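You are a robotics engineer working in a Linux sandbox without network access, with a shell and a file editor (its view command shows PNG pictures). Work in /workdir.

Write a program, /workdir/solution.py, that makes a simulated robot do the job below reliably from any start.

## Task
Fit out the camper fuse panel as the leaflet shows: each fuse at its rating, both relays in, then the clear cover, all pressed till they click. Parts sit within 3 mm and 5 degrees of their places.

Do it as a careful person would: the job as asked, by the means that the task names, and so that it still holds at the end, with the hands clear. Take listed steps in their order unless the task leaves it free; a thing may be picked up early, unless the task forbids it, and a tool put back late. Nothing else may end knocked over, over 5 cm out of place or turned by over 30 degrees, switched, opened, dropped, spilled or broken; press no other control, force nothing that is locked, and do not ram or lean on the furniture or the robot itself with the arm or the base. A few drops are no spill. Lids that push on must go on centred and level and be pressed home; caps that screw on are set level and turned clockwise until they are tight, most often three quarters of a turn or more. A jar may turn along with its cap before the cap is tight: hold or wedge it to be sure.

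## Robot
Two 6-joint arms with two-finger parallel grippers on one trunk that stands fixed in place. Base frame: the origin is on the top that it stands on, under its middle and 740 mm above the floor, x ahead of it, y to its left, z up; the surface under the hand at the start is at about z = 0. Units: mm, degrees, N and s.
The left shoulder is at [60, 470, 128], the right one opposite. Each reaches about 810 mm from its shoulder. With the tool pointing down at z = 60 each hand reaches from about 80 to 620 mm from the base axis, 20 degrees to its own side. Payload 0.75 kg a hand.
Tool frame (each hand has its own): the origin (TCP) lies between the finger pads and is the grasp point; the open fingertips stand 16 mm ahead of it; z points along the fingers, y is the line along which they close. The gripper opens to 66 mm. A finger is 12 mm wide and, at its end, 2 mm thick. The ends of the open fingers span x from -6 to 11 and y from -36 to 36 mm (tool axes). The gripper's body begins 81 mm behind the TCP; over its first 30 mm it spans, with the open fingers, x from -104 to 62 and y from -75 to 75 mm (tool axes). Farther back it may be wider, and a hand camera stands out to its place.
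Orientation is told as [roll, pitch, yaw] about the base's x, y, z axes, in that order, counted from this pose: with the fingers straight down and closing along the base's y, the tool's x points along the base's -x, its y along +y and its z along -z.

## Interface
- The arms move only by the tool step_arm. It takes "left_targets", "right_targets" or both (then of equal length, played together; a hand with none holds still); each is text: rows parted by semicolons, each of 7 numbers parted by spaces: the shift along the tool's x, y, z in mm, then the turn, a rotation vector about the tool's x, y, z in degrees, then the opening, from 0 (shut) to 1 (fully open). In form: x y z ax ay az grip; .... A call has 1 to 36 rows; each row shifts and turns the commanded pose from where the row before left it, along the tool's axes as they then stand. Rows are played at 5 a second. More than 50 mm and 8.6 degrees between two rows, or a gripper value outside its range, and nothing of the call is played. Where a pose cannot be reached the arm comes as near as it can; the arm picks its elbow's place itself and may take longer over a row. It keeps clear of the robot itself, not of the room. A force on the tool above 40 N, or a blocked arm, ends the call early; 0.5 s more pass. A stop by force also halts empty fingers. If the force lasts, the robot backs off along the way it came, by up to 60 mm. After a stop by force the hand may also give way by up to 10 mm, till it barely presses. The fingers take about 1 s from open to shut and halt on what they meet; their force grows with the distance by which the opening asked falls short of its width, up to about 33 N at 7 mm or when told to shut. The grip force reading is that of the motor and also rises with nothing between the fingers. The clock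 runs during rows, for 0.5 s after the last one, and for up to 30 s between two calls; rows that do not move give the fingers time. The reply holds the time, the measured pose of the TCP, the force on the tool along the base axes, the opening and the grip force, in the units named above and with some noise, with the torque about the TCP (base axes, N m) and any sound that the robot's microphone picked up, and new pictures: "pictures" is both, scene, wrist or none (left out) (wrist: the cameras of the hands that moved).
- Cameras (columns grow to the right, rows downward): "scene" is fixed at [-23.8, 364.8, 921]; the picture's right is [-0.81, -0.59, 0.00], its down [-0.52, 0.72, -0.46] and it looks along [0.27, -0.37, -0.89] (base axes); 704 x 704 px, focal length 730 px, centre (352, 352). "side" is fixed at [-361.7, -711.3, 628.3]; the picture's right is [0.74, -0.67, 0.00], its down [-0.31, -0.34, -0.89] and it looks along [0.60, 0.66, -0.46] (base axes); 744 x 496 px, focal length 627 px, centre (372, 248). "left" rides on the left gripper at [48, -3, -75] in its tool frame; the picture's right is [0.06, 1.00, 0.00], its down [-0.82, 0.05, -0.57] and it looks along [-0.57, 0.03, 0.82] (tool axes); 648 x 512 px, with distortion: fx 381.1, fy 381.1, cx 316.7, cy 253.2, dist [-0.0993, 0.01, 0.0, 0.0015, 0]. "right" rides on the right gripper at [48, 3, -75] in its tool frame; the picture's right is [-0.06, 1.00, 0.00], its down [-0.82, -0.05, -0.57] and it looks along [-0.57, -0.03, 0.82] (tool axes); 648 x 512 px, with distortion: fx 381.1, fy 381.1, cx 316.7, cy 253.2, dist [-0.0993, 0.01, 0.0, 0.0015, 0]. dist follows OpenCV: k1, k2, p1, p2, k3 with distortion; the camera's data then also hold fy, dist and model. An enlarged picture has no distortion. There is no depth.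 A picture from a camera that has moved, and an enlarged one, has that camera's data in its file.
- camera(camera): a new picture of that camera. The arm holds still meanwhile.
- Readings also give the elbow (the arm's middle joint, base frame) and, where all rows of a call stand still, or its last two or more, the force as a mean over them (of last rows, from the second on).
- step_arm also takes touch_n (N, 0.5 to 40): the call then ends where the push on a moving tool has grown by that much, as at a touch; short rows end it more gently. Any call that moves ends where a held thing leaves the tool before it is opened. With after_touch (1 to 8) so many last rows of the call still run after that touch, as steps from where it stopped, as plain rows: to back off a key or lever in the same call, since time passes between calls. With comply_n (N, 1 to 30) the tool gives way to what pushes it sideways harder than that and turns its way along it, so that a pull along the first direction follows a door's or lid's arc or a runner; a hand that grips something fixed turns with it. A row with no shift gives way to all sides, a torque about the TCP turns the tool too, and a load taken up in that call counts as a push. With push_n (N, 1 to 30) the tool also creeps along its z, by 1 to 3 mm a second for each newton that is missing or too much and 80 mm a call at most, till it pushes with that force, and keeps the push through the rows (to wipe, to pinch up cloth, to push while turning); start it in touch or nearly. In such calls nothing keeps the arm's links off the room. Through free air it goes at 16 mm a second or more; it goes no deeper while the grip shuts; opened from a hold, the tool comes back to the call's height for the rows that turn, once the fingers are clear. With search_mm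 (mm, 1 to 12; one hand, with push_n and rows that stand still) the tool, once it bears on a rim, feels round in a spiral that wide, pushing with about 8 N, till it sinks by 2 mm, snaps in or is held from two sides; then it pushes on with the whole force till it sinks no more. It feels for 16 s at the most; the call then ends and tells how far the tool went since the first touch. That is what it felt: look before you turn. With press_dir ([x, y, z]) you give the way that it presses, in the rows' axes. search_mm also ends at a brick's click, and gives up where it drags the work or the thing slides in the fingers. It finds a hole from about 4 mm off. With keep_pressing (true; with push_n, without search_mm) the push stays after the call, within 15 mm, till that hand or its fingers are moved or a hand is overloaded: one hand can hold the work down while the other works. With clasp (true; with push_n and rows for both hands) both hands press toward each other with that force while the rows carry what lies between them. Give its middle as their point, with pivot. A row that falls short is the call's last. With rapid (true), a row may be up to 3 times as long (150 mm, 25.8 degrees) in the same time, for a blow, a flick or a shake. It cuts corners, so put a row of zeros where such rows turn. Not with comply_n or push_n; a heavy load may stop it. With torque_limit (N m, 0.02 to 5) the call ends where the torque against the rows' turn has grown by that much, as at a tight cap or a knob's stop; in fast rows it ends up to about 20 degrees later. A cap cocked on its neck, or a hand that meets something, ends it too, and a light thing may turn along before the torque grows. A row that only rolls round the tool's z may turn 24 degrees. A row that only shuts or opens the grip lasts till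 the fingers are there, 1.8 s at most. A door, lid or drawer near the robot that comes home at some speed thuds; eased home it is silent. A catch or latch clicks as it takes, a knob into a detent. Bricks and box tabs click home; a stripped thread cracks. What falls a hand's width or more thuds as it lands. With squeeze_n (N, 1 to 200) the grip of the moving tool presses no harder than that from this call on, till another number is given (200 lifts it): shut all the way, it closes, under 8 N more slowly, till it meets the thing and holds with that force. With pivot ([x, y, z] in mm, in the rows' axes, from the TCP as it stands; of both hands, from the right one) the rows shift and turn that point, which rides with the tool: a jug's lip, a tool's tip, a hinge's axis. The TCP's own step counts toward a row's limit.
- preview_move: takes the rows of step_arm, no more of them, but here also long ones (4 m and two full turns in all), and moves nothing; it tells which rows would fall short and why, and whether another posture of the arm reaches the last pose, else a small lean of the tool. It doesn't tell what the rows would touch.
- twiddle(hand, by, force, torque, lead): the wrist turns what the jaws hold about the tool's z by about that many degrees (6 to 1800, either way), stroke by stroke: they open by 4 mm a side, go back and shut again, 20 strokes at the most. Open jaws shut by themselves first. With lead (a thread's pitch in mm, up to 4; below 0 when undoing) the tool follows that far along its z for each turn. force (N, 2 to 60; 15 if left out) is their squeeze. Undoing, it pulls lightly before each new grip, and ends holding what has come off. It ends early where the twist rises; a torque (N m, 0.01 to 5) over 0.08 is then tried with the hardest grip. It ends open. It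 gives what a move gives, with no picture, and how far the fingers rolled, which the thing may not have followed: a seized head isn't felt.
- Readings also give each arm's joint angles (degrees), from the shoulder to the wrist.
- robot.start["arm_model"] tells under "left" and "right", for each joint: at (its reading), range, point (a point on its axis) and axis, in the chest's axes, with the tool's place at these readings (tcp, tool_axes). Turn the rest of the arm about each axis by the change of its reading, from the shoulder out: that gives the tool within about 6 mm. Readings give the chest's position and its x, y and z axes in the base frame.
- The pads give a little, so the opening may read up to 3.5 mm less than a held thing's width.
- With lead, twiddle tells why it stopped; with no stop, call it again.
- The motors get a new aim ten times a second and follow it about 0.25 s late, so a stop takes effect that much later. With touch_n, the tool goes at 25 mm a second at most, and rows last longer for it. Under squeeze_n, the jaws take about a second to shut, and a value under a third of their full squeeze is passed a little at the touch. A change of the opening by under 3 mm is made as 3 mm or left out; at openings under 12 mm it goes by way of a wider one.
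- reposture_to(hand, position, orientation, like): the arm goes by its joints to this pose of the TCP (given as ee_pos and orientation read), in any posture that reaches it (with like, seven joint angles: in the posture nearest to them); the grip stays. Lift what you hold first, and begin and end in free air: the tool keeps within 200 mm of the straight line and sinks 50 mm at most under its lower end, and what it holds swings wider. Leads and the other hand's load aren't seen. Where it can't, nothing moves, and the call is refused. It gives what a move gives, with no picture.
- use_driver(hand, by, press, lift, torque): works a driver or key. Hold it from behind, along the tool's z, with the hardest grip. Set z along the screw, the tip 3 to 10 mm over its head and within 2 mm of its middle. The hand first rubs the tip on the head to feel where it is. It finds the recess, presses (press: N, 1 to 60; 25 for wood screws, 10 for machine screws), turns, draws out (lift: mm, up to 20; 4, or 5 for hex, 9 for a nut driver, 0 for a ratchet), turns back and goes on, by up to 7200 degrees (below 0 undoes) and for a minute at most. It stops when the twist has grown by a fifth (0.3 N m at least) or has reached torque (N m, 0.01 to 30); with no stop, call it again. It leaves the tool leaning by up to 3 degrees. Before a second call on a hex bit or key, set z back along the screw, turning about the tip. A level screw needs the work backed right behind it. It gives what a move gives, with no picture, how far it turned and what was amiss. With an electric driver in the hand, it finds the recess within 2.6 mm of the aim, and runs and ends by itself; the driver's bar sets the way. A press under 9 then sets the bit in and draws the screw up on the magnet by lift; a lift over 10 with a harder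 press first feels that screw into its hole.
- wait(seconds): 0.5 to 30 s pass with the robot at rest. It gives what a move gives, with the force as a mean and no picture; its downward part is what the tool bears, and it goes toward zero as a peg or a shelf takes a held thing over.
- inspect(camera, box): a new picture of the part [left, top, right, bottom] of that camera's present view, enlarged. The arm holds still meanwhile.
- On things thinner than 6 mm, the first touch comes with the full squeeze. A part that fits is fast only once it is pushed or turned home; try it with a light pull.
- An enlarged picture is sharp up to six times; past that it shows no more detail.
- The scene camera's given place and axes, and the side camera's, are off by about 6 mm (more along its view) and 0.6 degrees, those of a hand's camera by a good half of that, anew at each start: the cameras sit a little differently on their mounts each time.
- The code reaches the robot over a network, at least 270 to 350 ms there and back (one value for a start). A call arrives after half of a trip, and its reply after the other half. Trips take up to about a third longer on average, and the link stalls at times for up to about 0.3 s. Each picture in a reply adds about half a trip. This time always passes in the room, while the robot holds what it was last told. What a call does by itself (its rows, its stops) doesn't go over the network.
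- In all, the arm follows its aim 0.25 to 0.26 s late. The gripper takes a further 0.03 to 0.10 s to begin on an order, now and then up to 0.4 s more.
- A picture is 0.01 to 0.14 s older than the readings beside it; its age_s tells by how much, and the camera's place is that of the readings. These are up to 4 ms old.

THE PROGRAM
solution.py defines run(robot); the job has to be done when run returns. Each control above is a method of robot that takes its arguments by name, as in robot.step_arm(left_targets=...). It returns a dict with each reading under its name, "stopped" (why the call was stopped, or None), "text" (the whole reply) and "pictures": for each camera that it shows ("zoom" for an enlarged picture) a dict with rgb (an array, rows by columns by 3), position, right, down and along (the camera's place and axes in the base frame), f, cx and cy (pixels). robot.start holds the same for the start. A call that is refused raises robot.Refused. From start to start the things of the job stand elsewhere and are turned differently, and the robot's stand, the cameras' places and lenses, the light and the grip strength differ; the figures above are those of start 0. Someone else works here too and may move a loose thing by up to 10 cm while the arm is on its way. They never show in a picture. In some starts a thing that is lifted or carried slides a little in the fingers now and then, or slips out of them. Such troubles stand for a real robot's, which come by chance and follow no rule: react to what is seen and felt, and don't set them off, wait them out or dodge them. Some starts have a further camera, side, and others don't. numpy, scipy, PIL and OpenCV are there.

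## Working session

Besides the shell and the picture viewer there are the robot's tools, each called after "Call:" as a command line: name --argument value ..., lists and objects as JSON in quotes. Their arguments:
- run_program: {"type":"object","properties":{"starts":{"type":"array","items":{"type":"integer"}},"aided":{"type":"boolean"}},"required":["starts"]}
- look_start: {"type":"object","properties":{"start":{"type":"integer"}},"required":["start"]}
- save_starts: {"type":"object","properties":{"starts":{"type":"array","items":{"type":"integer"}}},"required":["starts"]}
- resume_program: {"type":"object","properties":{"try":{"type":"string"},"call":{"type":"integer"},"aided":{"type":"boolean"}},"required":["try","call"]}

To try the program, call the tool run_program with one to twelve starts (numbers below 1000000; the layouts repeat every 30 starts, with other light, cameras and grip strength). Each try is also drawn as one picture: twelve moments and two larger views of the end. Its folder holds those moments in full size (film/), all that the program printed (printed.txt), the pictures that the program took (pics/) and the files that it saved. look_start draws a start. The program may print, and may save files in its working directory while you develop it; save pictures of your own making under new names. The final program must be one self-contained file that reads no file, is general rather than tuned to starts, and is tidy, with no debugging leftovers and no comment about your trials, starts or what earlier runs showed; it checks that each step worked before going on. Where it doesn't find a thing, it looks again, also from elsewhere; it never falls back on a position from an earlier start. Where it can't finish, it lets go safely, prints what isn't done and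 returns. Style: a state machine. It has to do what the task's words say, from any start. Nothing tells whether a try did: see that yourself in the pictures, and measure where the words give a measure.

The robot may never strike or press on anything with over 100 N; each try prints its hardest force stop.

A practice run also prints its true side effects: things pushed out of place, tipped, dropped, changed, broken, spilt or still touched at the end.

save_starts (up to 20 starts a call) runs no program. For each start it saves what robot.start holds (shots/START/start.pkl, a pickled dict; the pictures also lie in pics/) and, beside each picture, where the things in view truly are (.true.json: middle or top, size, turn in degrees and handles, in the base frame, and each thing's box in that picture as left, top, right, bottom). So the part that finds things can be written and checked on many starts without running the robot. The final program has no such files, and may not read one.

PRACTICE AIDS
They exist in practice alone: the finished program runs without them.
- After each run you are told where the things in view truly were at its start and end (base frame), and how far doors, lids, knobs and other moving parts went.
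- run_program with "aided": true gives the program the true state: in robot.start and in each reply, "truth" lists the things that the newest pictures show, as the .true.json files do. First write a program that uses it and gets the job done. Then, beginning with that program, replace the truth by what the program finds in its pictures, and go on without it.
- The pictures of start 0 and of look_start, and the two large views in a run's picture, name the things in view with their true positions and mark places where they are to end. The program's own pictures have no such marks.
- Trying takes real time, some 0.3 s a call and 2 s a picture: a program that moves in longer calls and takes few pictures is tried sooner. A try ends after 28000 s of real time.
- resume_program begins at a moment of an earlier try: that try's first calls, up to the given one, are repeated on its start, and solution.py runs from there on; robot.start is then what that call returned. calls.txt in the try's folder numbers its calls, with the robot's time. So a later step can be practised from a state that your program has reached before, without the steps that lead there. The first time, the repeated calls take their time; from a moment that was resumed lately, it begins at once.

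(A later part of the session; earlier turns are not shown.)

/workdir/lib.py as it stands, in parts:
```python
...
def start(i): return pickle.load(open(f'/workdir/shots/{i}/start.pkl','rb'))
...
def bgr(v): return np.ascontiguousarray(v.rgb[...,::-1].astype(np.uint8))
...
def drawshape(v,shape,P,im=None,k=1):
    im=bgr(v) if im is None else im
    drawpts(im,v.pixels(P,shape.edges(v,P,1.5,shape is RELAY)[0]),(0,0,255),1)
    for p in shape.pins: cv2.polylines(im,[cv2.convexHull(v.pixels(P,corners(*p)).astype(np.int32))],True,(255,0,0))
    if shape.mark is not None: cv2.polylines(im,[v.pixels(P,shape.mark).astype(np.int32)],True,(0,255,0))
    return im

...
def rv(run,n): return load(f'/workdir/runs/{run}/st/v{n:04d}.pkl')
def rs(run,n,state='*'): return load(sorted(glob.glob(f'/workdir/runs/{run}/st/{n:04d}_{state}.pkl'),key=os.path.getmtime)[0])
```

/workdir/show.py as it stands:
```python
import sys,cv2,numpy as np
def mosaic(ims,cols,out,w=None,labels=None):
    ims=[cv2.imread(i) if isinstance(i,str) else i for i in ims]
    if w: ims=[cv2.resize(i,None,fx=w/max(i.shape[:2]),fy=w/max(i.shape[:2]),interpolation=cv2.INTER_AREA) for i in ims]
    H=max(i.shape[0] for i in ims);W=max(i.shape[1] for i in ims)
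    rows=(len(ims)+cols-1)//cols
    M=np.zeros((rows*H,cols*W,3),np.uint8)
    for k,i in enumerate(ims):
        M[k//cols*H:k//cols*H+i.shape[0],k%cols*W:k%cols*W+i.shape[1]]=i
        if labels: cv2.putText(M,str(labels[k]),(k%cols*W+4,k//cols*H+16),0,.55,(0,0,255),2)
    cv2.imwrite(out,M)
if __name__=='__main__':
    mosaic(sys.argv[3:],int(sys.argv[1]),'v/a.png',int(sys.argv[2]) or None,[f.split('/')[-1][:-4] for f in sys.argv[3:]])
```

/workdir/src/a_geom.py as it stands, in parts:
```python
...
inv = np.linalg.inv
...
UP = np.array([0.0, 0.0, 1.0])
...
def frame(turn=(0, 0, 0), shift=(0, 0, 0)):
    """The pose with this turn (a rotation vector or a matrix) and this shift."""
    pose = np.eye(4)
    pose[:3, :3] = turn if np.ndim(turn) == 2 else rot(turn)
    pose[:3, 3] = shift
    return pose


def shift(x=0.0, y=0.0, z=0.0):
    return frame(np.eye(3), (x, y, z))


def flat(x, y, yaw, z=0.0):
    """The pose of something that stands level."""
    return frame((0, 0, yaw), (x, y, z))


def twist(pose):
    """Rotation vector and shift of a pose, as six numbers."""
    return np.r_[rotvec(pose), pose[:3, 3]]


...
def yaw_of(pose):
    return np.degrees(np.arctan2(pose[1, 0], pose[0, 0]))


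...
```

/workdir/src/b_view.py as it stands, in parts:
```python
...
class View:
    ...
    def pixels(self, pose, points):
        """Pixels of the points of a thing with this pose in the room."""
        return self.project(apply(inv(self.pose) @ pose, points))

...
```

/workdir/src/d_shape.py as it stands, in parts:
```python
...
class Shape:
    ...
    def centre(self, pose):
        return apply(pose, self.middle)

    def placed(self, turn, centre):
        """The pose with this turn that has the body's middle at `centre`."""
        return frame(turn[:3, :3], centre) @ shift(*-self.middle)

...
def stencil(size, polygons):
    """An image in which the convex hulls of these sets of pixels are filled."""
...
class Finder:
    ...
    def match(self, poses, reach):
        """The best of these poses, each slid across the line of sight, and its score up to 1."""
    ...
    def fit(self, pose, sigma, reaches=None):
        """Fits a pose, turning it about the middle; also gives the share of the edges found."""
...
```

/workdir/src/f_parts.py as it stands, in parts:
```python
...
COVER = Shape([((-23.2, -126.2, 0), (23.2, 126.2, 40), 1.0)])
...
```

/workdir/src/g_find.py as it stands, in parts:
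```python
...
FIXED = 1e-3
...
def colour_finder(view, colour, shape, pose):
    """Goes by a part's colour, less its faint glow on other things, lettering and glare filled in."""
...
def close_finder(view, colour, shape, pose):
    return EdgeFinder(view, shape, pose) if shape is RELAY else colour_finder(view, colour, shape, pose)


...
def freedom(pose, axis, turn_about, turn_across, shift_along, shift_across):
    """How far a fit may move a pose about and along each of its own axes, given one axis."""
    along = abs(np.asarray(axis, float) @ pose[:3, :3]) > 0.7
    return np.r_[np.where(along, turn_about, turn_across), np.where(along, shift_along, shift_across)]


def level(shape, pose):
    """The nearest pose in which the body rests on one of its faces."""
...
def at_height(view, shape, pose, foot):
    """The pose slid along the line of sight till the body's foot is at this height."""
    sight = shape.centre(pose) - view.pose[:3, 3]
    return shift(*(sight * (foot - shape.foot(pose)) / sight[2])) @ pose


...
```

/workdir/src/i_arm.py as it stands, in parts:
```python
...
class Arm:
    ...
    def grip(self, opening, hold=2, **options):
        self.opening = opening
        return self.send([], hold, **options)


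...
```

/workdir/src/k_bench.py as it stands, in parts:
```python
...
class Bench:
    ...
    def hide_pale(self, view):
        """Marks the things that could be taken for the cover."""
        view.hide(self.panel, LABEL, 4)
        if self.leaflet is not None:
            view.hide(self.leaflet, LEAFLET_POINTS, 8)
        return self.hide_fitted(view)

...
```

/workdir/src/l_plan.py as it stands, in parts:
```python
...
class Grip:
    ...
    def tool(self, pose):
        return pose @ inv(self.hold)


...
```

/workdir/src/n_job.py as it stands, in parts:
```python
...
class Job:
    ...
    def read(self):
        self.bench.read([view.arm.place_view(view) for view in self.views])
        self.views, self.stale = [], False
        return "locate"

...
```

```bash
cd /workdir && awk '/^\[450\]/,0' runs/041_start20/log.txt | cut -c1-220
```

```text
[450] t=958 next_part second relay right
[450] t=958 locate cover right
     find_cover v452 q=0.92 [   0.     -0.     57.97  385.94 -328.71    0.  ] moved [ 0.   -0.   -2.03 -5.82 -7.34  0.  ]
[452] t=961 plan cover right
     plan right -10 > -10 open 60 cost 0.1 final cpu 0.1
[452] t=961 pick cover right
     find_cover v455 q=0.77 [   0.     -0.     57.93  461.15 -323.41    0.  ] moved [ -0.    -0.    -0.03  44.38 -60.94  -0.  ]
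     find_again v455 q=0.67 fill=0.09 [ -0.    -0.    -0.03  44.38 -60.94  -0.  ]
[455] t=976 plan cover right
     plan right -10 > -10 open 60 cost 0.1 final cpu 0.1
[455] t=976 pick cover right
     find_cover v457 q=0.99 [  -0.     -0.     57.95  461.38 -322.44    0.  ] moved [-0.    0.    0.01  0.95  0.32  0.  ]
     find_again v457 q=0.99 fill=0.34 [-0.    0.    0.01  0.95  0.32  0.  ]
     settle [ 0.06  0.6  -0.53] [ 0.06  0.6  -0.53] F [2.  1.9 3.2]
     grip 46.5 25.2
     find_held v461 q=0.88 w=46.5 [-0.77 -0.02  0.05 -0.04 -0.37 -0.56]
[462] t=992 carry cover right
     find_held v463 q=0.95 w=46.5 [-0.25  0.05  0.01 -0.02 -0.12  0.32]
     find_held v467 q=0.93 w=46.5 [ 0.64 -0.03  0.01 -0.16  0.3  -0.23]
[467] t=1016 insert cover right
     panel here v468 None
     touch 6 [-0.67 -0.24 -1.33] F [ 8.  10.8 -2.4] rot [-0.12 -0.11  0.07]
   !! 475 step ['the right tool went : [-0.3, -0.5, -1.7]', 'heard: snap', 'stopped in row 3 (right hand): it sank and bears again, or is held from two sides; ']
     find_held v476 q=0.62 w=46.5 [ 2.55 -0.02 -0.02  1.63  0.89  6.92]
     SEEK [ 0.03  1.48 -0.21  1.23 -0.53  5.95] tip [-1.23  0.52  5.95]
   !! 477 step ['heard: pop']
[477] t=1036 put_aside cover right
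     SHORT [-1.95  4.1  12.99] [-1.74  4.44  7.1 ] F [0.  3.9 3.3]
     find_held v480 q=0.83 w=46.5 [-0.03 -0.01 -0.02 -1.64 -0.02 -6.63]
[480] t=1045 set_down cover right
     touch 4 [-0.79  1.18 14.02] F [ 1.1  7.4 14.6] rot [ 0.86  0.02 -0.11]
       f7 [-0.94  0.22 13.98] [-2.8 -1.9  3.3] lead [-0.53  0.54  0.36  0.14  0.15 -0.87] rot [ 0.59  0.08 -0.16]
       f2 [-0.89 -0.83 13.94] [-4.  -3.7  0.3] lead [-0.37  0.34  0.39  0.25  0.06 -0.84] rot [ 0.31  0.14 -0.21]
     SHORT [ 4.49 -1.59 11.18] [ 1.07 -0.29 -1.63] F [ -6.4 -12.2  -1.5]
[489] t=1061 locate cover right
     SHORT [-1.49 -1.92 15.42] [ 1.23 -0.74 -1.91] F [0.5 4.9 3.9]
     find_cover v492 q=0.77 [   0.     -0.   -148.48  305.24   40.29    0.  ] moved [ 0.   -0.    1.52 -4.68  2.37  0.  ]
[492] t=1068 plan cover right
     plan right -10 > -10 open 60 cost 0.1 final cpu 0.1
[492] t=1068 pick cover right
     find_cover v494 q=0.77 [   0.     -0.   -153.59  335.33  -42.01    0.  ] moved [ 0.   -0.   -5.11 17.38 85.89 -0.  ]
     find_again v494 q=0.55 fill=0.79 [ 0.   -0.   -5.11 17.38 85.89 -0.  ]
[494] t=1074 plan cover right
     plan right 0 > 0 open 60 cost 5.9 final cpu 0.8
[494] t=1074 pick cover right
     find_cover v497 q=0.78 [   0.     -0.   -152.94  301.99   30.94    0.  ] moved [ -0.     0.     0.65  -2.59 -80.16   0.  ]
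     find_again v497 q=0.57 fill=0.59 [ -0.     0.     0.65  -2.59 -80.16   0.  ]
[497] t=1088 plan cover right
     plan right 10 > 10 open 60 cost 0.4 final cpu 0.1
[497] t=1088 pick cover right
     find_cover v499 q=0.75 [   0.     -0.   -153.08  302.26   29.02    0.  ] moved [ 0.    0.   -0.14  0.64  1.83  0.  ]
     find_again v499 q=0.57 fill=0.09 [ 0.    0.   -0.14  0.64  1.83  0.  ]
     settle [-0.58 -0.06 -0.84] [0.92 0.54 1.27] F [0.9 3.5 5. ]
     grip 46.5 26.4
     find_held v506 q=0.18 w=46.5 [ 6.42  0.12  1.55 -2.81  1.45 14.74]
[507] t=1108 carry cover right
     find_held v508 q=0.89 w=46.5 [ 0.39 -0.14 -0.34  2.8   0.07  3.67]
     find_held v510 q=0.08 w=46.5 [ 0.08 -0.3  -0.05  0.02  0.01 -0.08]
[510] t=1114 insert cover right
     panel here v511 None
     touch 5 [0.04 0.05 0.66] F [3.2 4.2 2.8] rot [ 0.03 -0.27 -0.  ]
   !! 517 step ['the right tool went : [-0.5, -0.4, -2.2]', 'stopped in row 3 (right hand): it sank and bears again, or is held from two sides; ']
     find_held v518 q=0.12 w=46.5 [ 1.19 -1.06  0.99  1.07  0.2   1.31]
     SEEK [ 0.55 -1.16  1.37  1.34  0.1   5.35] tip [-1.34 -0.11  5.35]
     touch 13 [0.1  0.1  1.08] F [10.2 12.9  2.3] rot [ 1.1  -1.25 -0.5 ]
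   !! 533 step ['the right tool went : [-3.5, -0.7, -2.7]']
   !! 534 step ['stopped in row 1 (right hand): the force on the tool changed by as much as was asked; the commanded ']
     find_held v535 q=0.88 w=46.5 [ 3.42  0.16 -1.46 -0.83  0.45  1.13]
     SEEK [ 0.51  2.79 -0.9   4.43  0.42  7.66] tip [-4.43 -0.45  7.66]
     SHORT [ -1.96  -2.7  -14.11] [ -1.89  -1.41 -11.38] F [ 1.1 -0.1 -6.4]
     touch 2 [-2.14 -3.1  -2.24] F [2.1 2.  2.3] rot [-0.96  0.91  0.06]
   !! 541 step ['the right tool went : [-0.1, -6.1, -2.7]', 'stopped in row 3 (right hand): the force on the tool passed its limit at 40 N (the readings are from']
     find_held v542 q=0.00 w=46.5 [-0.46  0.41  0.07  0.04 -0.05  1.33]
     SEEK [ 0.99 -0.67  0.08  0.03  8.49  2.46] tip [ 0.02 -8.49  2.46]
       f2 [-2.47 -8.74 -6.85] [0.1 0.6 1.2] lead [ 0.06  0.12  0.08 -0.2   0.19  0.3 ] rot [-1.36  1.16  0.13]
     SHORT [ 1.87  1.42 16.3 ] [-0.68  1.19  7.5 ] F [-3.6 -4.   0.4]
[546] t=1195 press cover right
   !! 547 step ['stopped in row 4 (right hand): the held thing left the tool; ']
   EXC Halted ['press:2089', 'go:1812', 'travel:1692'] [395.73   2.03 105.64] 0.0
[547] t=1197 recover cover right
[548] t=1199 survey cover right
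     SHORT [-7.14 -5.26  8.88] [-0.83 -5.06  3.35] F [-6.2 -2.2 -6.8]
[568] t=1239 read cover left
     leaflet [ -3.   568.87  17.45] holders [array([ 18. , 157.5,  75. ]), array([  0. , 272.5, -72.5])] [('clear', array([418.,   2.]), 0)]
[568] t=1239 locate cover left
     find_cover v570 q=0.65 [ -0.     0.     0.35 409.45  10.58   0.  ] moved [-0.    0.    0.35 -8.05  8.08  0.  ]
[570] t=1247 plan cover left
[570] t=1247 survey cover left
     SHORT [-10.4    6.18  -0.37] [-3.17  3.48  0.41] F [ -5.9 -10.7 -10.1]
[590] t=1283 read cover right
     leaflet [ -3.   568.87  17.45] holders [array([ 18. , 157.5,  77.5]), array([  0. , 272.5, -72.5])] [('clear', array([418.,   0.]), 0)]
[590] t=1283 locate cover right
     find_cover v592 q=0.64 [  0.     0.     0.35 409.84  -3.76   0.  ] moved [ 0.    0.    0.35 -7.66 -3.76  0.  ]
[592] t=1290 plan cover right
[592] t=1290 finish cover right
Not done: cover
```

```bash
cd /workdir && cat lib.py && cat > t48.py <<'E'
from lib import *
ims=[];lab=[]
for n in (467,476,480,492,506,570):
    v=rv('041_start20',n); ims.append(bgr(v)); lab.append(str(n))
mosaic(ims,3,'v/a.png',(648,512),lab)
E
python t48.py
```

```text
import glob,pickle,json,os,sys,time
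for _f in sorted(glob.glob('/workdir/src/[a-y]_*.py')): exec(compile(open(_f).read(),_f,'exec'))
from show import mosaic
np.set_printoptions(suppress=True,precision=2,linewidth=170)
def start(i): return pickle.load(open(f'/workdir/shots/{i}/start.pkl','rb'))
def truth(i):
    T={}
    for f in glob.glob(f'/workdir/shots/{i}/pics/*.true.json'):
        for t in json.load(open(f))['things']: T[(t['name'],tuple(t['centre']))]=t
    return list(T.values())
def loadpic(f):
    p={k:(np.array(v) if isinstance(v,list) else v) for k,v in json.load(open(f[:-4]+'.json')).items()}; p['rgb']=cv2.imread(f)[...,::-1].copy(); return p
def bgr(v): return np.ascontiguousarray(v.rgb[...,::-1].astype(np.uint8))
def drawpts(im,uv,c=(0,0,255),r=1):
    for p in np.reshape(uv,(-1,2)):
        if abs(p).max()<5000: cv2.circle(im,tuple(int(x) for x in np.rint(p*16)),r*16,c,-1,cv2.LINE_AA,4)
PAN={0:(350,-50),1:(400,-100),2:(350,-50),3:(350,-100),4:(350,-100),5:(350,-150),6:(350,-100),7:(400,-100),8:(400,-150),9:(400,-100),10:(350,0),11:(400,-50),12:(400,-50),13:(400,-50),14:(400,-50),15:(350,-50),16:(400,-50),17:(400,0),18:(400,-100),19:(350,-50),20:(400,0),21:(400,-50),22:(400,-50),23:(400,-150),24:(400,-100),25:(400,-50),26:(400,0),27:(400,0),28:(400,-100),29:(400,-50)}
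def views(run):
    out=[]
    for d in pickle.load(open(f'/workdir/runs/{run}/views.pkl','rb')):
        v=View.__new__(View); v.__dict__.update(d); v.rgb=v.rgb.astype(np.float32); v.grey=v.rgb.mean(2); out.append(v)
    return out
def state(run): return pickle.load(open(f'/workdir/runs/{run}/state.pkl','rb'))
R15=['015_start2','015_start9','015_start22','015_start57','015_start48']
def cviews(run):
    V=views(run); S=state(run)
    for h in('left','right','scene'):
        vs=[v for v in V if v.side==h]
        if vs and not hasattr(vs[0],'bench'):
            w=bench_colour([v for v in vs if v.tag in('high','cal','scene')])
            for v in vs: v.bench=w
    for v in V:
        if v.side!='scene':
            a=Arm.__new__(Arm); a.__dict__.update(S[0][v.side]); a.linkage=Linkage.__new__(Linkage); a.linkage.__dict__.update(S[0][v.side]['linkage']); a.bench_colour=v.bench; a.place_view(v)
    return V
PAL=dict(wood=(90,90,60),brown=(20,60,110),clear=(200,160,120),grey=(220,220,220),red=(0,0,255),orange=(0,140,255),yellow=(0,255,255),green=(0,255,0),blue=(255,0,0),purple=(255,0,200))
def classes(v):
    im=np.zeros(v.rgb.shape,np.uint8)
    for c,p in PAL.items(): im[likeness(v,c)>.5]=p
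    return im
def drawshape(v,shape,P,im=None,k=1):
    im=bgr(v) if im is None else im
    drawpts(im,v.pixels(P,shape.edges(v,P,1.5,shape is RELAY)[0]),(0,0,255),1)
    for p in shape.pins: cv2.polylines(im,[cv2.convexHull(v.pixels(P,corners(*p)).astype(np.int32))],True,(255,0,0))
    if shape.mark is not None: cv2.polylines(im,[v.pixels(P,shape.mark).astype(np.int32)],True,(0,255,0))
    return im

class FakeRobot:
    def __init__(s,i): s.start=start(i)
def truebench(i):
    r=FakeRobot(i); A=[Arm(r,h) for h in('left','right')]; B=Bench(A); T=truth(i); B.panel=flat(*PAN[i],0)
    g=lambda n:[t for t in T if n in t['name']]
    t=g('leaflet')[0]; B.leaflet=flat(*t['centre'][:2],t['yaw']+90)@shift(-96.5)
    B.holders=[(sh,flat(*t['centre'][:2],t['yaw']+90)) for n,sh in(('fuse holder',FUSE_HOLDER),('relay holder',RELAY_HOLDER)) for t in g(n)]
    rel=g('cube')
    for p in B.parts+[B.spare]:
        p.rough=False
        if p.shape is FUSE: t=g(p.colour)[0]; p.pose=flat(*t['centre'][:2],t['yaw']+90,20)
        elif p.shape is COVER: t=g('cover')[0]; p.pose=flat(*t['centre'][:2],t['yaw']+90)
        else:
            t=rel.pop(0); p.pose=shift(*t['centre'])@flat(0,0,t['yaw']+90)@(frame((-90,0,0)) if t['tilt'] else np.eye(4))@shift(z=-7)
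    B.wood=np.ones((len(MAP_X),len(MAP_Y)))
    return A,B

# ---- dev pickles offline
_src=open('/workdir/dev.py').read(); exec(compile(_src,'dev.py','exec'))
def rv(run,n): return load(f'/workdir/runs/{run}/st/v{n:04d}.pkl')
def rs(run,n,state='*'): return load(sorted(glob.glob(f'/workdir/runs/{run}/st/{n:04d}_{state}.pkl'),key=os.path.getmtime)[0])Traceback (most recent call last):
  File "/workdir/t48.py", line 5, in <module>
    mosaic(ims,3,'v/a.png',(648,512),lab)
    ~~~~~~^^^^^^^^^^^^^^^^^^^^^^^^^^^^^^^
  File "/workdir/show.py", line 4, in mosaic
    if w: ims=[cv2.resize(i,None,fx=w/max(i.shape[:2]),fy=w/max(i.shape[:2]),interpolation=cv2.INTER_AREA) for i in ims]
                                    ~^~~~~~~~~~~~~~~~~
TypeError: unsupported operand type(s) for /: 'tuple' and 'int'
```

```bash
cd /workdir && sed -i 's/(648,512)/600/' t48.py && python t48.py
```

```text
(no output)
```

View /workdir/v/a.png

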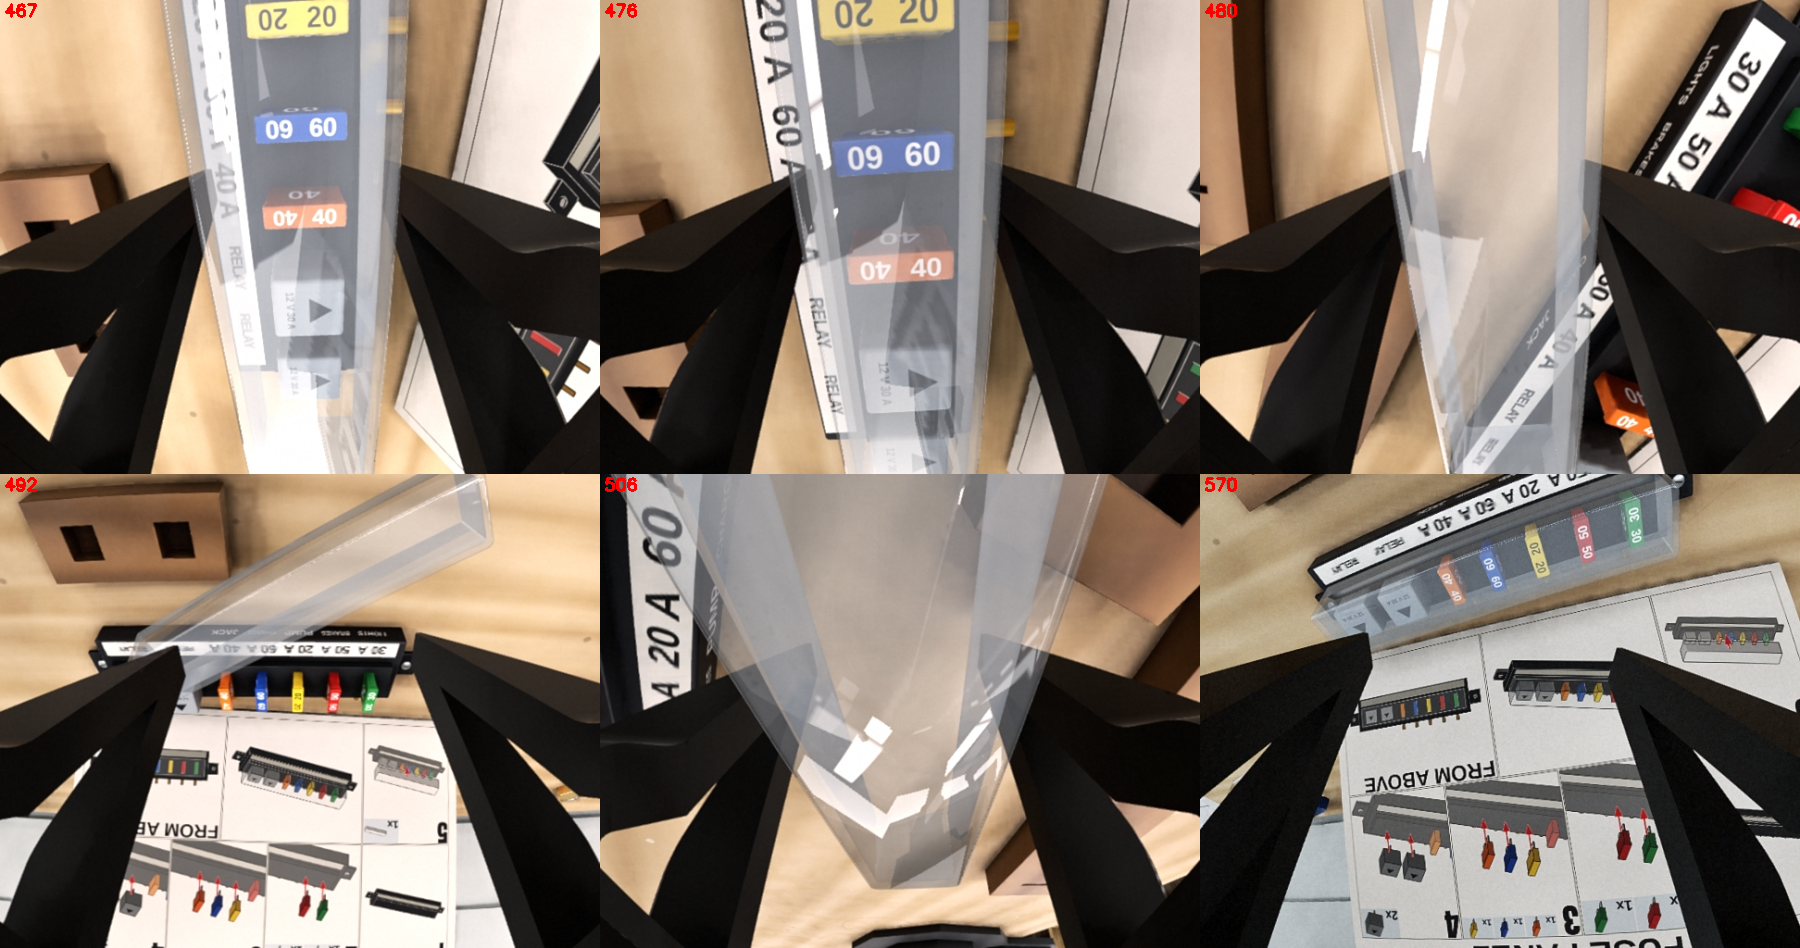

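```bash
cd /workdir && p(){ echo "== $1"; awk "/^\[$2\]/,/^\[$3\]/" runs/041_start$1/log.txt | cut -c1-170; }; p 15 276 287; p 18 338 343; p 18 467 498; p 21 228 238; p 22 224 234; p 18 192 216; p 20 318 332; p 17 247 264
```

```text
== 15
[276] t=596 plan first relay left
     plan right 45 > -45 open 42 cost 2.9 final cpu 0.0
[276] t=596 pick first relay left
     find_again v280 q=0.62 fill=0.66 [-0.   -0.71 -0.    1.61  1.28 -0.81]
     settle [ 0.56 -0.79 -0.36] [-5.37  1.03 -1.37] F [ 4.9  6.1 -2.9]
[287] t=626 locate first relay right
== 18
[338] t=727 plan first relay right
     plan right 0 > 0 open 42 cost 4.2 ('station', array([ 173.75, -149.17,   14.  ]), array([ 0., -1.,  0.])) cpu 2.6
[338] t=727 pick first relay right
     find_again v341 q=0.00 fill=0.07 None
[341] t=742 locate first relay right
     find_part v343 q=0.00 [186.35 -60.31  30.1 ] up [0. 1. 0.] moved [-13.23  19.    16.1 ]
[343] t=745 survey first relay right
== 18
[467] t=1005 plan second relay right
     plan right 55 > -35 open 42 cost 2.7 final cpu 0.0
[467] t=1005 pick second relay right
     find_again v469 q=0.74 fill=0.76 [-0.    0.78  0.   -0.21  1.33 -0.92]
     settle [ 1.14 -0.85 -2.02] [ 1.74 -3.26 -2.83] F [-3.9 -5.8  2.8]
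[476] t=1025 locate second relay right
     find_part v479 q=0.70 [181.07  40.6   14.  ] up [ 0. -1.  0.] moved [0.46 0.28 1.33]
[479] t=1034 plan second relay right
     plan right -35 > 55 open 42 cost 2.7 final cpu 0.0
[479] t=1034 pick second relay right
     find_again v482 q=0.39 fill=0.65 [-0.   -0.65  0.    0.72  0.89  0.22]
     settle [-0.23 -0.91 -1.6 ] [ 0.76  0.4  -1.7 ] F [ 1.4 -0.2  2.4]
     grip 27.1 24.3
     find_held v489 q=0.88 w=27.1 [ 0.22 -0.07  0.1   0.06  0.07  0.35]
[490] t=1065 carry second relay right
     find_held v491 q=0.93 w=27.1 [-0.55  0.08  0.07 -0.06 -0.02 -0.13]
     find_held v495 q=0.83 w=27.1 [-1.72 -0.18 -1.14  0.22  0.36 -0.45]
[495] t=1085 put_aside second relay right
     find_held v498 q=0.93 w=27.1 [ 1.16  0.13  0.7  -0.12 -0.36  0.29]
[498] t=1102 set_down second relay right
== 21
[228] t=476 plan 40 A fuse left
     plan right 20 > 20 open 43 cost 1.0 final cpu 0.1
[228] t=476 pick 40 A fuse left
     find_again v231 q=0.84 fill=0.43 [ 0.   -0.   -0.51  0.43  2.13  0.34]
     settle [0.3  1.94 0.26] [-2.59 -0.89 -3.26] F [-2.5 -5.8 -4. ]
[238] t=504 locate 40 A fuse right
== 22
[224] t=457 plan 40 A fuse left
     plan right 10 > 10 open 43 cost 0.5 final cpu 0.1
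[224] t=457 pick 40 A fuse left
     find_again v227 q=0.99 fill=0.79 [-0.    0.   -0.31  0.54 -1.66  1.75]
     settle [-4.41  2.69 -1.37] [-1.59 -0.09 -4.48] F [ 7.3 15.4 -0.5]
[234] t=482 locate 40 A fuse right
== 18
[192] t=426 insert 60 A fuse left
     panel here v193 (2, array([ 0.4 ,  0.13, -0.11,  0.05, -0.54, -0.04]))
     touch 3 [-1.09 -1.45  1.29] F [ 3.4 -5.9  3.2] rot [-0.04 -0.03 -0.31]
   !! 197 step ['the left tool went : [-0.1, 1.2, -7.1]', 'stopped in row 3 (left hand): it sank and bears again, or is held from two sides; ']
     find_held v198 q=0.57 w=28.1 [-16.51  -2.27   2.13   0.45  -2.37   0.15]
     SEEK [-18.07  -3.15   2.64  -0.2   -3.27   5.92] tip [ 0.57 -7.15 -6.18]
[199] t=450 put_aside 60 A fuse left
     find_held v201 q=0.69 w=28.1 [-1.36 -0.37  0.63  0.04  0.24  0.49]
[201] t=456 set_down 60 A fuse left
     touch 9 [-0.16  0.5  -1.59] F [ 5.5 -3.9  2.9] rot [ 0.04 -0.11  0.1 ]
       f7 [-1.02  1.67 -2.67] [10.6 -9.4  8.5] lead [-0.18  1.06  0.12 -0.41  0.66  0.19] rot [ 0.13 -0.01  0.07]
       f2 [-2.9   2.07 -1.47] [-5.8  3.5  0.6] lead [-0.13  0.63 -0.25 -0.43 -0.16  0.01] rot [0.24 0.47 0.05]
[214] t=475 locate 60 A fuse left
     find_part v216 q=0.62 [460.73  74.91   4.45] up [ 0. -1. -0.] moved [  0.73  -5.09 -18.95]
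[216] t=477 plan 60 A fuse left
== 20
[318] t=673 insert first relay right
     panel here v319 (3, array([-0.16, -0.23,  0.21,  0.32,  0.36,  0.25]))
     touch 7 [ 0.7  -0.72  0.  ] F [ 0.6 -0.2  3.4] rot [-1.6  -0.83 -1.19]
   !! 327 step ['the right tool went : [-2.4, -0.5, -6.1]', 'stopped in row 3 (right hand): it sank and bears again, or is held from two sides; ']
     find_held v328 q=0.90 w=26.8 [-12.81  -0.27  -2.78   0.86  -2.91   3.67]
     SEEK [-12.68  -1.8   -4.29  -0.48  -1.37   7.89] tip [-0.18 -3.81 -2.83]
[329] t=696 put_aside first relay right
     find_held v332 q=0.78 w=26.8 [ 0.48 -0.17  2.89 -0.75 -1.83  0.39]
[332] t=713 set_down first relay right
== 17
[247] t=536 press 40 A fuse left
     touch 5 [0.32 0.32 0.38] F [1.1 0.3 4. ] rot [-0.21  0.05 -0.01]
       F14 [ 0.22  1.51 -0.95] [ 5.5 -6.9 11.7] lead [ 0.07  1.71  0.75 -0.48  0.62 -0.03] rot [-0.11  0.52  0.11]
       F20 [ 0.13  1.41 -1.04] [ 2.1 -1.4 18.2] lead [ 0.23  2.73  1.17 -0.06  0.63  0.02] rot [-0.12  0.52  0.01]
       F23 [-0.13  1.26 -1.21] [ 5.7 -4.7 20.4] lead [ 0.34  3.28  1.41 -0.38  0.74 -0.04] rot [-0.22  0.71  0.04]
       F25 [-1.    1.29 -1.97] [ 5.9 -6.6 26.8] lead [ 0.13  3.89  1.43 -0.92  1.16  0.11] rot [-0.33  0.99 -0.05]
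       F26 [-0.89  0.79 -2.16] [-6.9 10.2 21.1] lead [ 0.1   3.92  1.52 -0.39  0.15 -0.15] rot [-0.33  0.99 -0.16]
       F27 [-0.84  1.61 -2.64] [  8.5 -13.8  30.9] lead [-0.36  4.34  1.8  -1.14  1.27 -0.22] rot [-0.23  1.08 -0.09]
       F28 [-0.76  1.27 -2.63] [-6.5 10.2 24.4] lead [ 0.06  4.39  1.6  -0.29  0.   -0.11] rot [-0.34  1.17 -0.13]
   !! 262 step ['stopped in row 3 (left hand): the force on the tool passed its limit at 40 N (the readings are from ']
       F29 [-1.83  1.25 -2.4 ] [-4.5  5.3 -1.3] lead [0. 0. 0. 0. 0. 0.] rot [-0.34  1.36 -0.1 ]
     PRESS height 2.776004579769218 clicks 0
       f0 [-2.55  2.02 -2.44] [-6.1  8.7 -1.1] lead [ 0.05 -0.1   0.39  0.11 -0.2  -0.1 ] rot [-0.04  1.65 -0.22]
[264] t=560 press 40 A fuse left
```

```bash
cd /workdir && cat > t49.py <<'E'
from lib import *
import re,io,contextlib
# in-hand cover measurements: as now vs. with pale things hidden
def held(view,hold,bench,hide):
    pose, closing = view.tool @ hold, view.tool[:3, 1]
    whole = copy.copy(view); whole.hidden = np.zeros_like(view.hidden)
    if hide: bench.hide_pale(whole)
    shape=COVER
    finder = close_finder(whole, 'clear', shape, pose)
    sigma = freedom(pose, closing, 6, 0.6, 0.7, 4)
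    best, quality = finder.fit(pose, sigma); q0=quality
    if quality < 0.7:
        poses = [shape.placed(frame(angle * closing) @ pose, shape.centre(pose) + near * view.pose[:3, 2])
                 for near in (0, -5, 5, 10) for angle in (0, -8, 8, -16, 16, -26, 26, -38, 38)]
        other = finder.fit(finder.match(poses, 12)[0], sigma, [1.6 * r for r in finder.reaches[:2]])[0]
        other, better = finder.fit(other, sigma)
        if better > quality + 0.12: best, quality = other, better
    t=twist(inv(pose)@best); return f'{q0:.2f}/{quality:.2f} rx{t[0]:+.1f} x{t[3]:+.1f} z{t[5]:+.1f}'
for d in sorted(glob.glob('runs/036_*')+glob.glob('runs/041_*')):
    r=os.path.basename(d); L=open(d+'/log.txt').read()
    m=re.search(r'\[(\d+)\] t=\d+ carry cover',L)
    if not m: continue
    job,_=rs(r,int(m[1]),'carry'); vs=[int(x) for x in re.findall(r'find_held v(\d+)',L[m.start():])][:3]
    print(r[4:],' | '.join(held(rv(r,n),job.grip.hold,job.bench,0)+' > '+held(rv(r,n),job.grip.hold,job.bench,1) for n in vs[1:]))
E
python t49.py
```

```text
start10 0.94/0.94 rx-0.3 x+0.3 z+0.3 > 0.94/0.94 rx-0.3 x+0.3 z+0.3 | 0.78/0.78 rx-1.4 x-0.0 z+1.4 > 0.73/0.73 rx-2.4 x+0.5 z-0.7
start11 0.83/0.83 rx-0.1 x-0.2 z+0.3 > 0.83/0.83 rx-0.1 x-0.2 z+0.3 | 0.63/0.63 rx-2.8 x+0.5 z+0.8 > 0.62/0.62 rx-2.4 x+0.2 z+1.5
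start14 0.97/0.97 rx-0.1 x-0.0 z+0.1 > 0.97/0.97 rx-0.1 x-0.0 z+0.1 | 0.74/0.74 rx-0.1 x-0.3 z+3.5 > 0.66/0.66 rx-0.9 x+0.1 z+2.3
start16 0.95/0.95 rx-0.2 x+0.3 z+0.3 > 0.95/0.95 rx-0.2 x+0.3 z+0.3 | 0.74/0.74 rx-2.8 x-0.4 z+1.8 > 0.89/0.89 rx-2.9 x-0.4 z+1.7
start2 0.84/0.84 rx-0.1 x-0.1 z-0.1 > 0.84/0.84 rx-0.1 x-0.1 z-0.1 | 0.64/0.64 rx-3.6 x-0.2 z-0.5 > 0.78/0.78 rx-4.0 x-0.0 z-1.2
start5 0.85/0.85 rx+0.4 x+0.2 z+0.1 > 0.85/0.85 rx+0.4 x+0.2 z+0.1 | 0.64/0.64 rx-1.4 x-0.1 z+0.0 > 0.79/0.79 rx-0.9 x-0.3 z+0.8
start8 0.94/0.94 rx-0.5 x+0.3 z+0.2 > 0.94/0.94 rx-0.5 x+0.3 z+0.2 | 0.68/0.68 rx-1.2 x-0.1 z+2.0 > 0.76/0.76 rx-1.9 x+0.2 z+0.8
start13 0.85/0.85 rx+0.2 x+0.1 z+1.3 > 0.93/0.93 rx-1.1 x+0.7 z-0.7 | 0.65/0.65 rx+0.2 x+0.3 z+1.1 > 0.81/0.81 rx+0.5 x+0.2 z+1.6
start15 0.90/0.90 rx+0.3 x+0.2 z+0.4 > 0.90/0.90 rx+0.3 x+0.2 z+0.4 | 0.75/0.75 rx-0.9 x-0.5 z+2.3 > 0.64/0.79 rx-1.9 x+0.6 z+0.6
start17 0.89/0.89 rx+0.2 x-0.1 z+0.5 > 0.67/0.67 rx+1.3 x-0.4 z-0.9 | 0.55/0.55 rx+2.3 x-0.4 z+0.8 > 0.49/0.49 rx+4.0 x-1.1 z-2.0
start18 1.00/1.00 rx-0.7 x-0.1 z-0.0 > 1.00/1.00 rx-0.7 x-0.1 z-0.0 | 0.70/0.70 rx-1.2 x-0.1 z+0.6 > 0.85/0.85 rx-0.8 x-0.3 z+1.2
start19 0.95/0.95 rx+0.0 x+0.2 z+0.0 > 0.95/0.95 rx+0.0 x+0.2 z+0.0 | 0.68/0.68 rx-2.0 x+0.1 z+0.5 > 0.82/0.82 rx-2.5 x+0.3 z-0.3
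start20 0.92/0.92 rx+0.4 x-0.2 z+0.1 > 0.92/0.92 rx+0.4 x-0.2 z+0.1 | 0.50/0.50 rx+3.0 x-0.3 z+0.7 > 0.44/0.44 rx+3.9 x-0.7 z-0.7
start21 0.96/0.96 rx-0.1 x+0.2 z+0.1 > 0.86/0.86 rx-0.1 x+0.2 z+0.2 | 0.70/0.70 rx-0.2 x-0.2 z+1.5 > 0.87/0.87 rx-0.6 x-0.0 z+0.9
start22 0.90/0.90 rx-0.0 x+0.1 z+0.3 > 0.92/0.92 rx-0.0 x+0.1 z+0.3 | 0.61/0.61 rx-0.6 x-0.1 z+0.6 > 0.74/0.74 rx-0.4 x-0.2 z+0.8
```

```bash
cd /workdir && grep -h "find_cover\|^\[.*locate cover" runs/040_start{13,17,18,20}/log.txt | cut -c1-130 | head -60; cat > t50.py <<'E'
from lib import *
def fc(view, guess, reach, foot, tilt):
    finder = colour_finder(view, "clear", COVER, guess)
    guess=at_height(view,COVER,guess@frame((tilt,0,0)),foot)
    pose = finder.match([COVER.placed(flat(0, 0, yaw)@guess,COVER.centre(guess)) for yaw in range(-20, 21, 2)], reach)[0]
    for stage in (1, 2):
        pose = at_height(view, COVER, pose, foot)
        if stage == 2:
            pose = finder.match([pose @ shift(y=y) for y in sorted(range(-100, 101, 5), key=abs)], 2)[0]
        pose, quality = finder.fit(pose, freedom(pose, UP, 5, FIXED, 1, 8), (7, 4, 2.5, 1.5, 1))
    inside = (stencil(view.size, [view.pixels(pose, COVER.points)]) > 0) & (view.hidden == 0)
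    fill = 2 * finder.image[inside].sum() / (inside.sum() + 1) - 1
    return at_height(view, COVER, pose, foot), quality, fill
ims=[]
for r,n0,n in (('041_start20',450,452),('041_start20',489,492),('041_start20',568,570),('041_start20',590,592)):
    job,_=rs(r,n0,'locate'); v=job.bench.hide_pale(rv(r,n)); best=None
    for foot,tilt in ((0,0),(0,5),(0,-5),(0,12),(0,-12),(23,0),(50,0)):
        t0=time.time(); p,q,f=fc(v,level(COVER,job.part.pose),35,foot,tilt); print(n,foot,tilt,'%.2f %.2f'%(q,f),COVER.centre(p),'%.1f'%yaw_of(p),'%.1fs'%(time.time()-t0))
        if best is None or q+f>best[0]: best=(q+f,p)
    ims.append(drawshape(v,COVER,best[1]))
mosaic(ims,2,'v/a.png',648)
E
python t50.py
```

```text
[788] t=1713 locate cover right
     find_cover v790 q=0.91 [   0.     -0.     70.79  484.3  -367.15    0.  ] moved [-0.   -0.   -1.21 -4.52 15.04  0.  ]
     find_cover v792 q=0.98 [   0.      0.     70.72  482.43 -367.23    0.  ] moved [ 0.   -0.   -0.08 -0.68  1.73  0.  ]
[824] t=1790 locate cover left
     find_cover v827 q=0.53 [   0.     -0.     22.82  596.73 -521.68    0.  ] moved [  0.    -0.     7.82 -47.62  86.08   0.  ]
[846] t=1838 locate cover left
     find_cover v849 q=0.49 [   0.      0.     73.95  509.26 -471.05    0.  ] moved [ 0.   -0.   -1.05 -0.13 44.73  0.  ]
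     find_cover v851 q=0.34 [   0.      0.     73.87  586.93 -492.87    0.  ] moved [  0.    -0.    -0.08   0.5  -80.68   0.  ]
[851] t=1857 locate cover right
     find_cover v853 q=0.50 [   0.      0.     73.92  493.64 -466.18    0.  ] moved [ 0.    0.   -0.03  0.36 16.35 -0.  ]
     find_cover v855 q=0.41 [   0.      0.     73.92  558.09 -484.48    0.  ] moved [  0.     0.     0.01   0.28 -66.99   0.  ]
     find_cover v857 q=0.26 [   0.      0.     67.22  549.15 -484.51    0.  ] moved [-0.   -0.   -6.7  -2.5   8.58 -0.  ]
[857] t=1871 locate cover right
     find_cover v859 q=0.48 [   0.      0.     73.9   513.16 -472.13    0.  ] moved [ 0.    0.   -0.02 -0.58 46.59 -0.  ]
     find_cover v861 q=0.64 [  -0.     -0.     73.93  454.62 -455.03    0.  ] moved [-0.    0.    0.03  0.2  60.99 -0.  ]
     find_cover v864 q=0.47 [   0.      0.     73.93  516.39 -472.32    0.  ] moved [  0.     0.    -0.     0.47 -64.14   0.  ]
     find_cover v866 q=0.50 [   0.      0.     73.98  582.99 -491.15    0.  ] moved [  0.    -0.     0.05   0.35 -69.21   0.  ]
     find_cover v868 q=0.25 [   0.      0.     62.91  544.79 -478.33    0.  ] moved [  0.     0.   -11.07   1.78  40.25  -0.  ]
[868] t=1908 locate cover right
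     find_cover v870 q=0.17 [  -0.     -0.     63.8   530.41 -486.4     0.  ] moved [ -0.    -0.   -10.18  -9.95  51.85  -0.  ]
[889] t=1950 locate cover left
     find_cover v892 q=0.27 [  -0.     -0.     43.88  584.56 -531.34    0.  ] moved [-0.    0.    7.88 -2.08 27.67  0.  ]
[911] t=1999 locate cover left
     find_cover v914 q=0.37 [   0.     -0.     32.45  590.52 -520.01    0.  ] moved [  0.    -0.    23.45 -64.69  83.64   0.  ]
[933] t=2047 locate cover left
     find_cover v936 q=0.25 [  -0.      0.     45.1   584.83 -534.65    0.  ] moved [-0.    0.   18.1  -3.31  4.89  0.  ]
[990] t=2170 locate cover right
     find_cover v992 q=0.91 [   0.     -0.     73.23  359.1  -317.07    0.  ] moved [ 0.   -0.    1.23 -6.89 14.48  0.  ]
     find_cover v995 q=0.99 [   0.      0.     73.15  358.77 -317.22    0.  ] moved [ 0.    0.   -0.07 -0.23  0.27  0.  ]
[1028] t=2269 locate cover left
     find_cover v1030 q=0.85 [ -0.    -0.   121.09 217.79  -6.28   0.  ] moved [-0.   -0.   -1.91 -6.05 -2.38  0.  ]
     find_cover v1032 q=0.79 [ -0.    -0.   122.38 211.58 -10.23   0.  ] moved [-0.   -0.    1.29 -0.18  7.37  0.  ]
[1080] t=2408 locate cover left
     find_cover v1082 q=0.77 [  -0.      0.   -149.66  451.11  169.7     0.  ] moved [ -0.    -0.     0.34   2.85 -12.85  -0.25]
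     find_cover v1084 q=0.87 [  -0.     -0.   -149.66  451.77  170.24    0.  ] moved [ 0.   -0.    0.01 -0.84 -0.13 -0.  ]
[1115] t=2478 locate cover right
     find_cover v1117 q=0.80 [  -0.      0.   -178.73  473.79   50.9     0.  ] moved [-0.   -0.    7.27  6.    2.24  0.  ]
     find_cover v1120 q=0.98 [  -0.     -0.   -178.72  476.18   50.31    0.  ] moved [ 0.   -0.    0.01 -2.38  0.64  0.  ]
[1127] t=2511 locate cover left
     find_cover v1129 q=0.90 [  -0.      0.   -178.86  474.64   51.39    0.  ] moved [-0.   -0.   -0.14  1.52 -1.11 -0.  ]
     find_cover v1131 q=0.87 [  -0.      0.   -178.7   475.28   54.09    0.  ] moved [-0.    0.    0.17 -0.7  -2.68  0.  ]
[741] t=1683 locate cover right
     find_cover v743 q=0.91 [   0.      0.    176.92  283.81 -420.59    0.  ] moved [ 0.   -0.   -0.08  6.55 -6.58  0.  ]
     find_cover v745 q=0.98 [   0.      0.    176.94  284.82 -421.14    0.  ] moved [ 0.   -0.    0.02 -1.04  0.49  0.  ]
[778] t=1768 locate cover left
     find_cover v780 q=0.80 [  0.     0.     0.59 528.25 -93.77   0.  ] moved [ 0.    0.   -2.41 15.92  2.91  0.  ]
     find_cover v783 q=0.87 [  0.     0.     1.29 526.53 -93.17   0.  ] moved [ 0.    0.    0.7  -1.72  0.61  0.  ]
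[791] t=1805 locate cover right
     find_cover v793 q=0.81 [ -0.     0.     2.99 528.88 -94.33   0.  ] moved [-0.    0.    1.7   2.33 -1.21 -0.  ]
     find_cover v795 q=0.77 [ -0.     0.     3.06 530.09 -71.72   0.  ] moved [-0.    0.    0.07  2.39 22.51  0.  ]
     find_cover v798 q=0.85 [   0.      0.      3.23  535.89 -183.46    0.  ] moved [   0.      0.      0.17   -0.17 -111.89    0.
     find_cover v800 q=0.14 [   0.      0.      3.17  533.35 -135.85    0.  ] moved [-0.    0.   -0.06  0.14 47.69 -0.  ]
[800] t=1839 locate cover right
     find_cover v802 q=0.79 [ -0.     0.     3.06 528.66 -90.08   0.  ] moved [-0.    0.   -0.17 -1.96 93.64 -0.  ]
     find_cover v804 q=0.70 [  0.     0.     3.78 529.98 -92.33   0.  ] moved [ 0.    0.    0.72  1.19 -2.31  0.  ]
[810] t=1864 locate cover right
     find_cover v812 q=0.81 [ -0.     0.     4.5  531.6  -93.06   0.  ] moved [-0.    0.    0.72  1.57 -0.83 -0.  ]
     find_cover v814 q=0.78 [ -0.     0.     4.64 532.47 -72.11   0.  ] moved [ 0.    0.    0.14  2.51 20.82 -0.  ]
     find_cover v817 q=0.87 [  0.     0.     4.97 533.8  -90.69   0.  ] moved [  0.     0.     0.34  -0.17 -18.63   0.  ]
     find_cover v820 q=0.75 [  0.     0.     4.65 531.07 -69.84   0.  ] moved [ 0.    0.   -0.32 -0.91 21.01 -0.  ]
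452 0 0 0.92 0.93 [ 385.94 -328.71   20.  ] 58.0 0.4s
452 0 5 0.72 0.91 [ 390.37 -327.8    30.95] 56.9 0.4s
452 0 -5 0.72 0.92 [ 384.47 -324.     30.96] 59.1 0.4s
452 0 12 0.60 0.86 [ 395.94 -326.77   45.92] 55.5 0.4s
452 0 -12 0.52 0.83 [ 379.65 -316.94   45.84] 60.4 0.5s
452 23 0 0.91 0.93 [ 389.11 -322.62   43.  ] 58.0 0.4s
452 50 0 0.12 0.45 [ 409.67 -327.17   70.  ] 54.7 0.4s
492 0 0 0.65 0.88 [305.24  40.29  20.  ] -148.5 0.5s
492 0 5 0.86 0.87 [301.02  38.09  30.94] -150.5 0.4s
492 0 -5 0.58 0.83 [300.87  37.14  31.  ] -146.4 0.5s
492 0 12 0.73 0.86 [292.41  38.5   45.91] -153.4 0.4s
492 0 -12 0.34 0.71 [298.46  23.23  45.86] -137.3 0.7s
492 23 0 0.64 0.85 [294.21  36.28  43.  ] -148.5 0.5s
492 50 0 0.59 0.61 [295.79  17.01  70.  ] -148.5 0.6s
570 0 0 0.39 0.92 [409.45  10.58  20.  ] 0.3 0.5s
570 0 5 0.46 0.92 [402.69   6.41  30.94] 3.6 0.5s
570 0 -5 0.58 0.92 [402.03   8.04  30.95] -2.8 0.4s
570 0 12 0.40 0.91 [393.     1.47  45.94] 8.3 0.6s
570 0 -12 0.45 0.87 [393.83  15.23  45.92] -7.5 0.4s
570 23 0 0.61 0.92 [395.28   4.14  43.  ] 0.5 0.4s
570 50 0 0.45 0.72 [377.6   -5.53  70.  ] 0.3 0.5s
592 0 0 0.36 0.93 [409.84  -3.76  20.  ] 0.3 0.4s
592 0 5 0.52 0.93 [402.06  -0.78  30.98] 3.6 0.5s
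592 0 -5 0.46 0.93 [402.72   0.93  30.95] -2.9 0.5s
592 0 12 0.40 0.78 [393.26 -12.53  45.83] 8.4 0.4s
592 0 -12 0.45 0.93 [392.33   6.96  46.05] -7.5 0.6s
592 23 0 0.57 0.92 [395.08   2.32  43.  ] 0.4 0.5s
592 50 0 0.06 0.81 [381.24  13.21  70.  ] -8.5 0.5s
```

```bash
cd /workdir && grep -l "left the tool\|EXC Dropped\|thud" runs/0[23]*/log.txt runs/0[23]*/printed.txt runs/041*/log.txt 2>/dev/null | while read f; do echo "$f: $(grep -m2 -B2 'left the tool\|EXC Dropped\|thud' $f | cut -c1-110 | tr '\n' '|')"; done; ls runs | awk -F_ '{print $2}' | sort -u | wc -l
```

```text
runs/041_start20/log.txt:      SHORT [ 1.87  1.42 16.3 ] [-0.68  1.19  7.5 ] F [-3.6 -4.   0.4]|[546] t=1195 press cover right|   !! 547 step ['stopped in row 4 (right hand): the held thing left the tool; ']|
26
```

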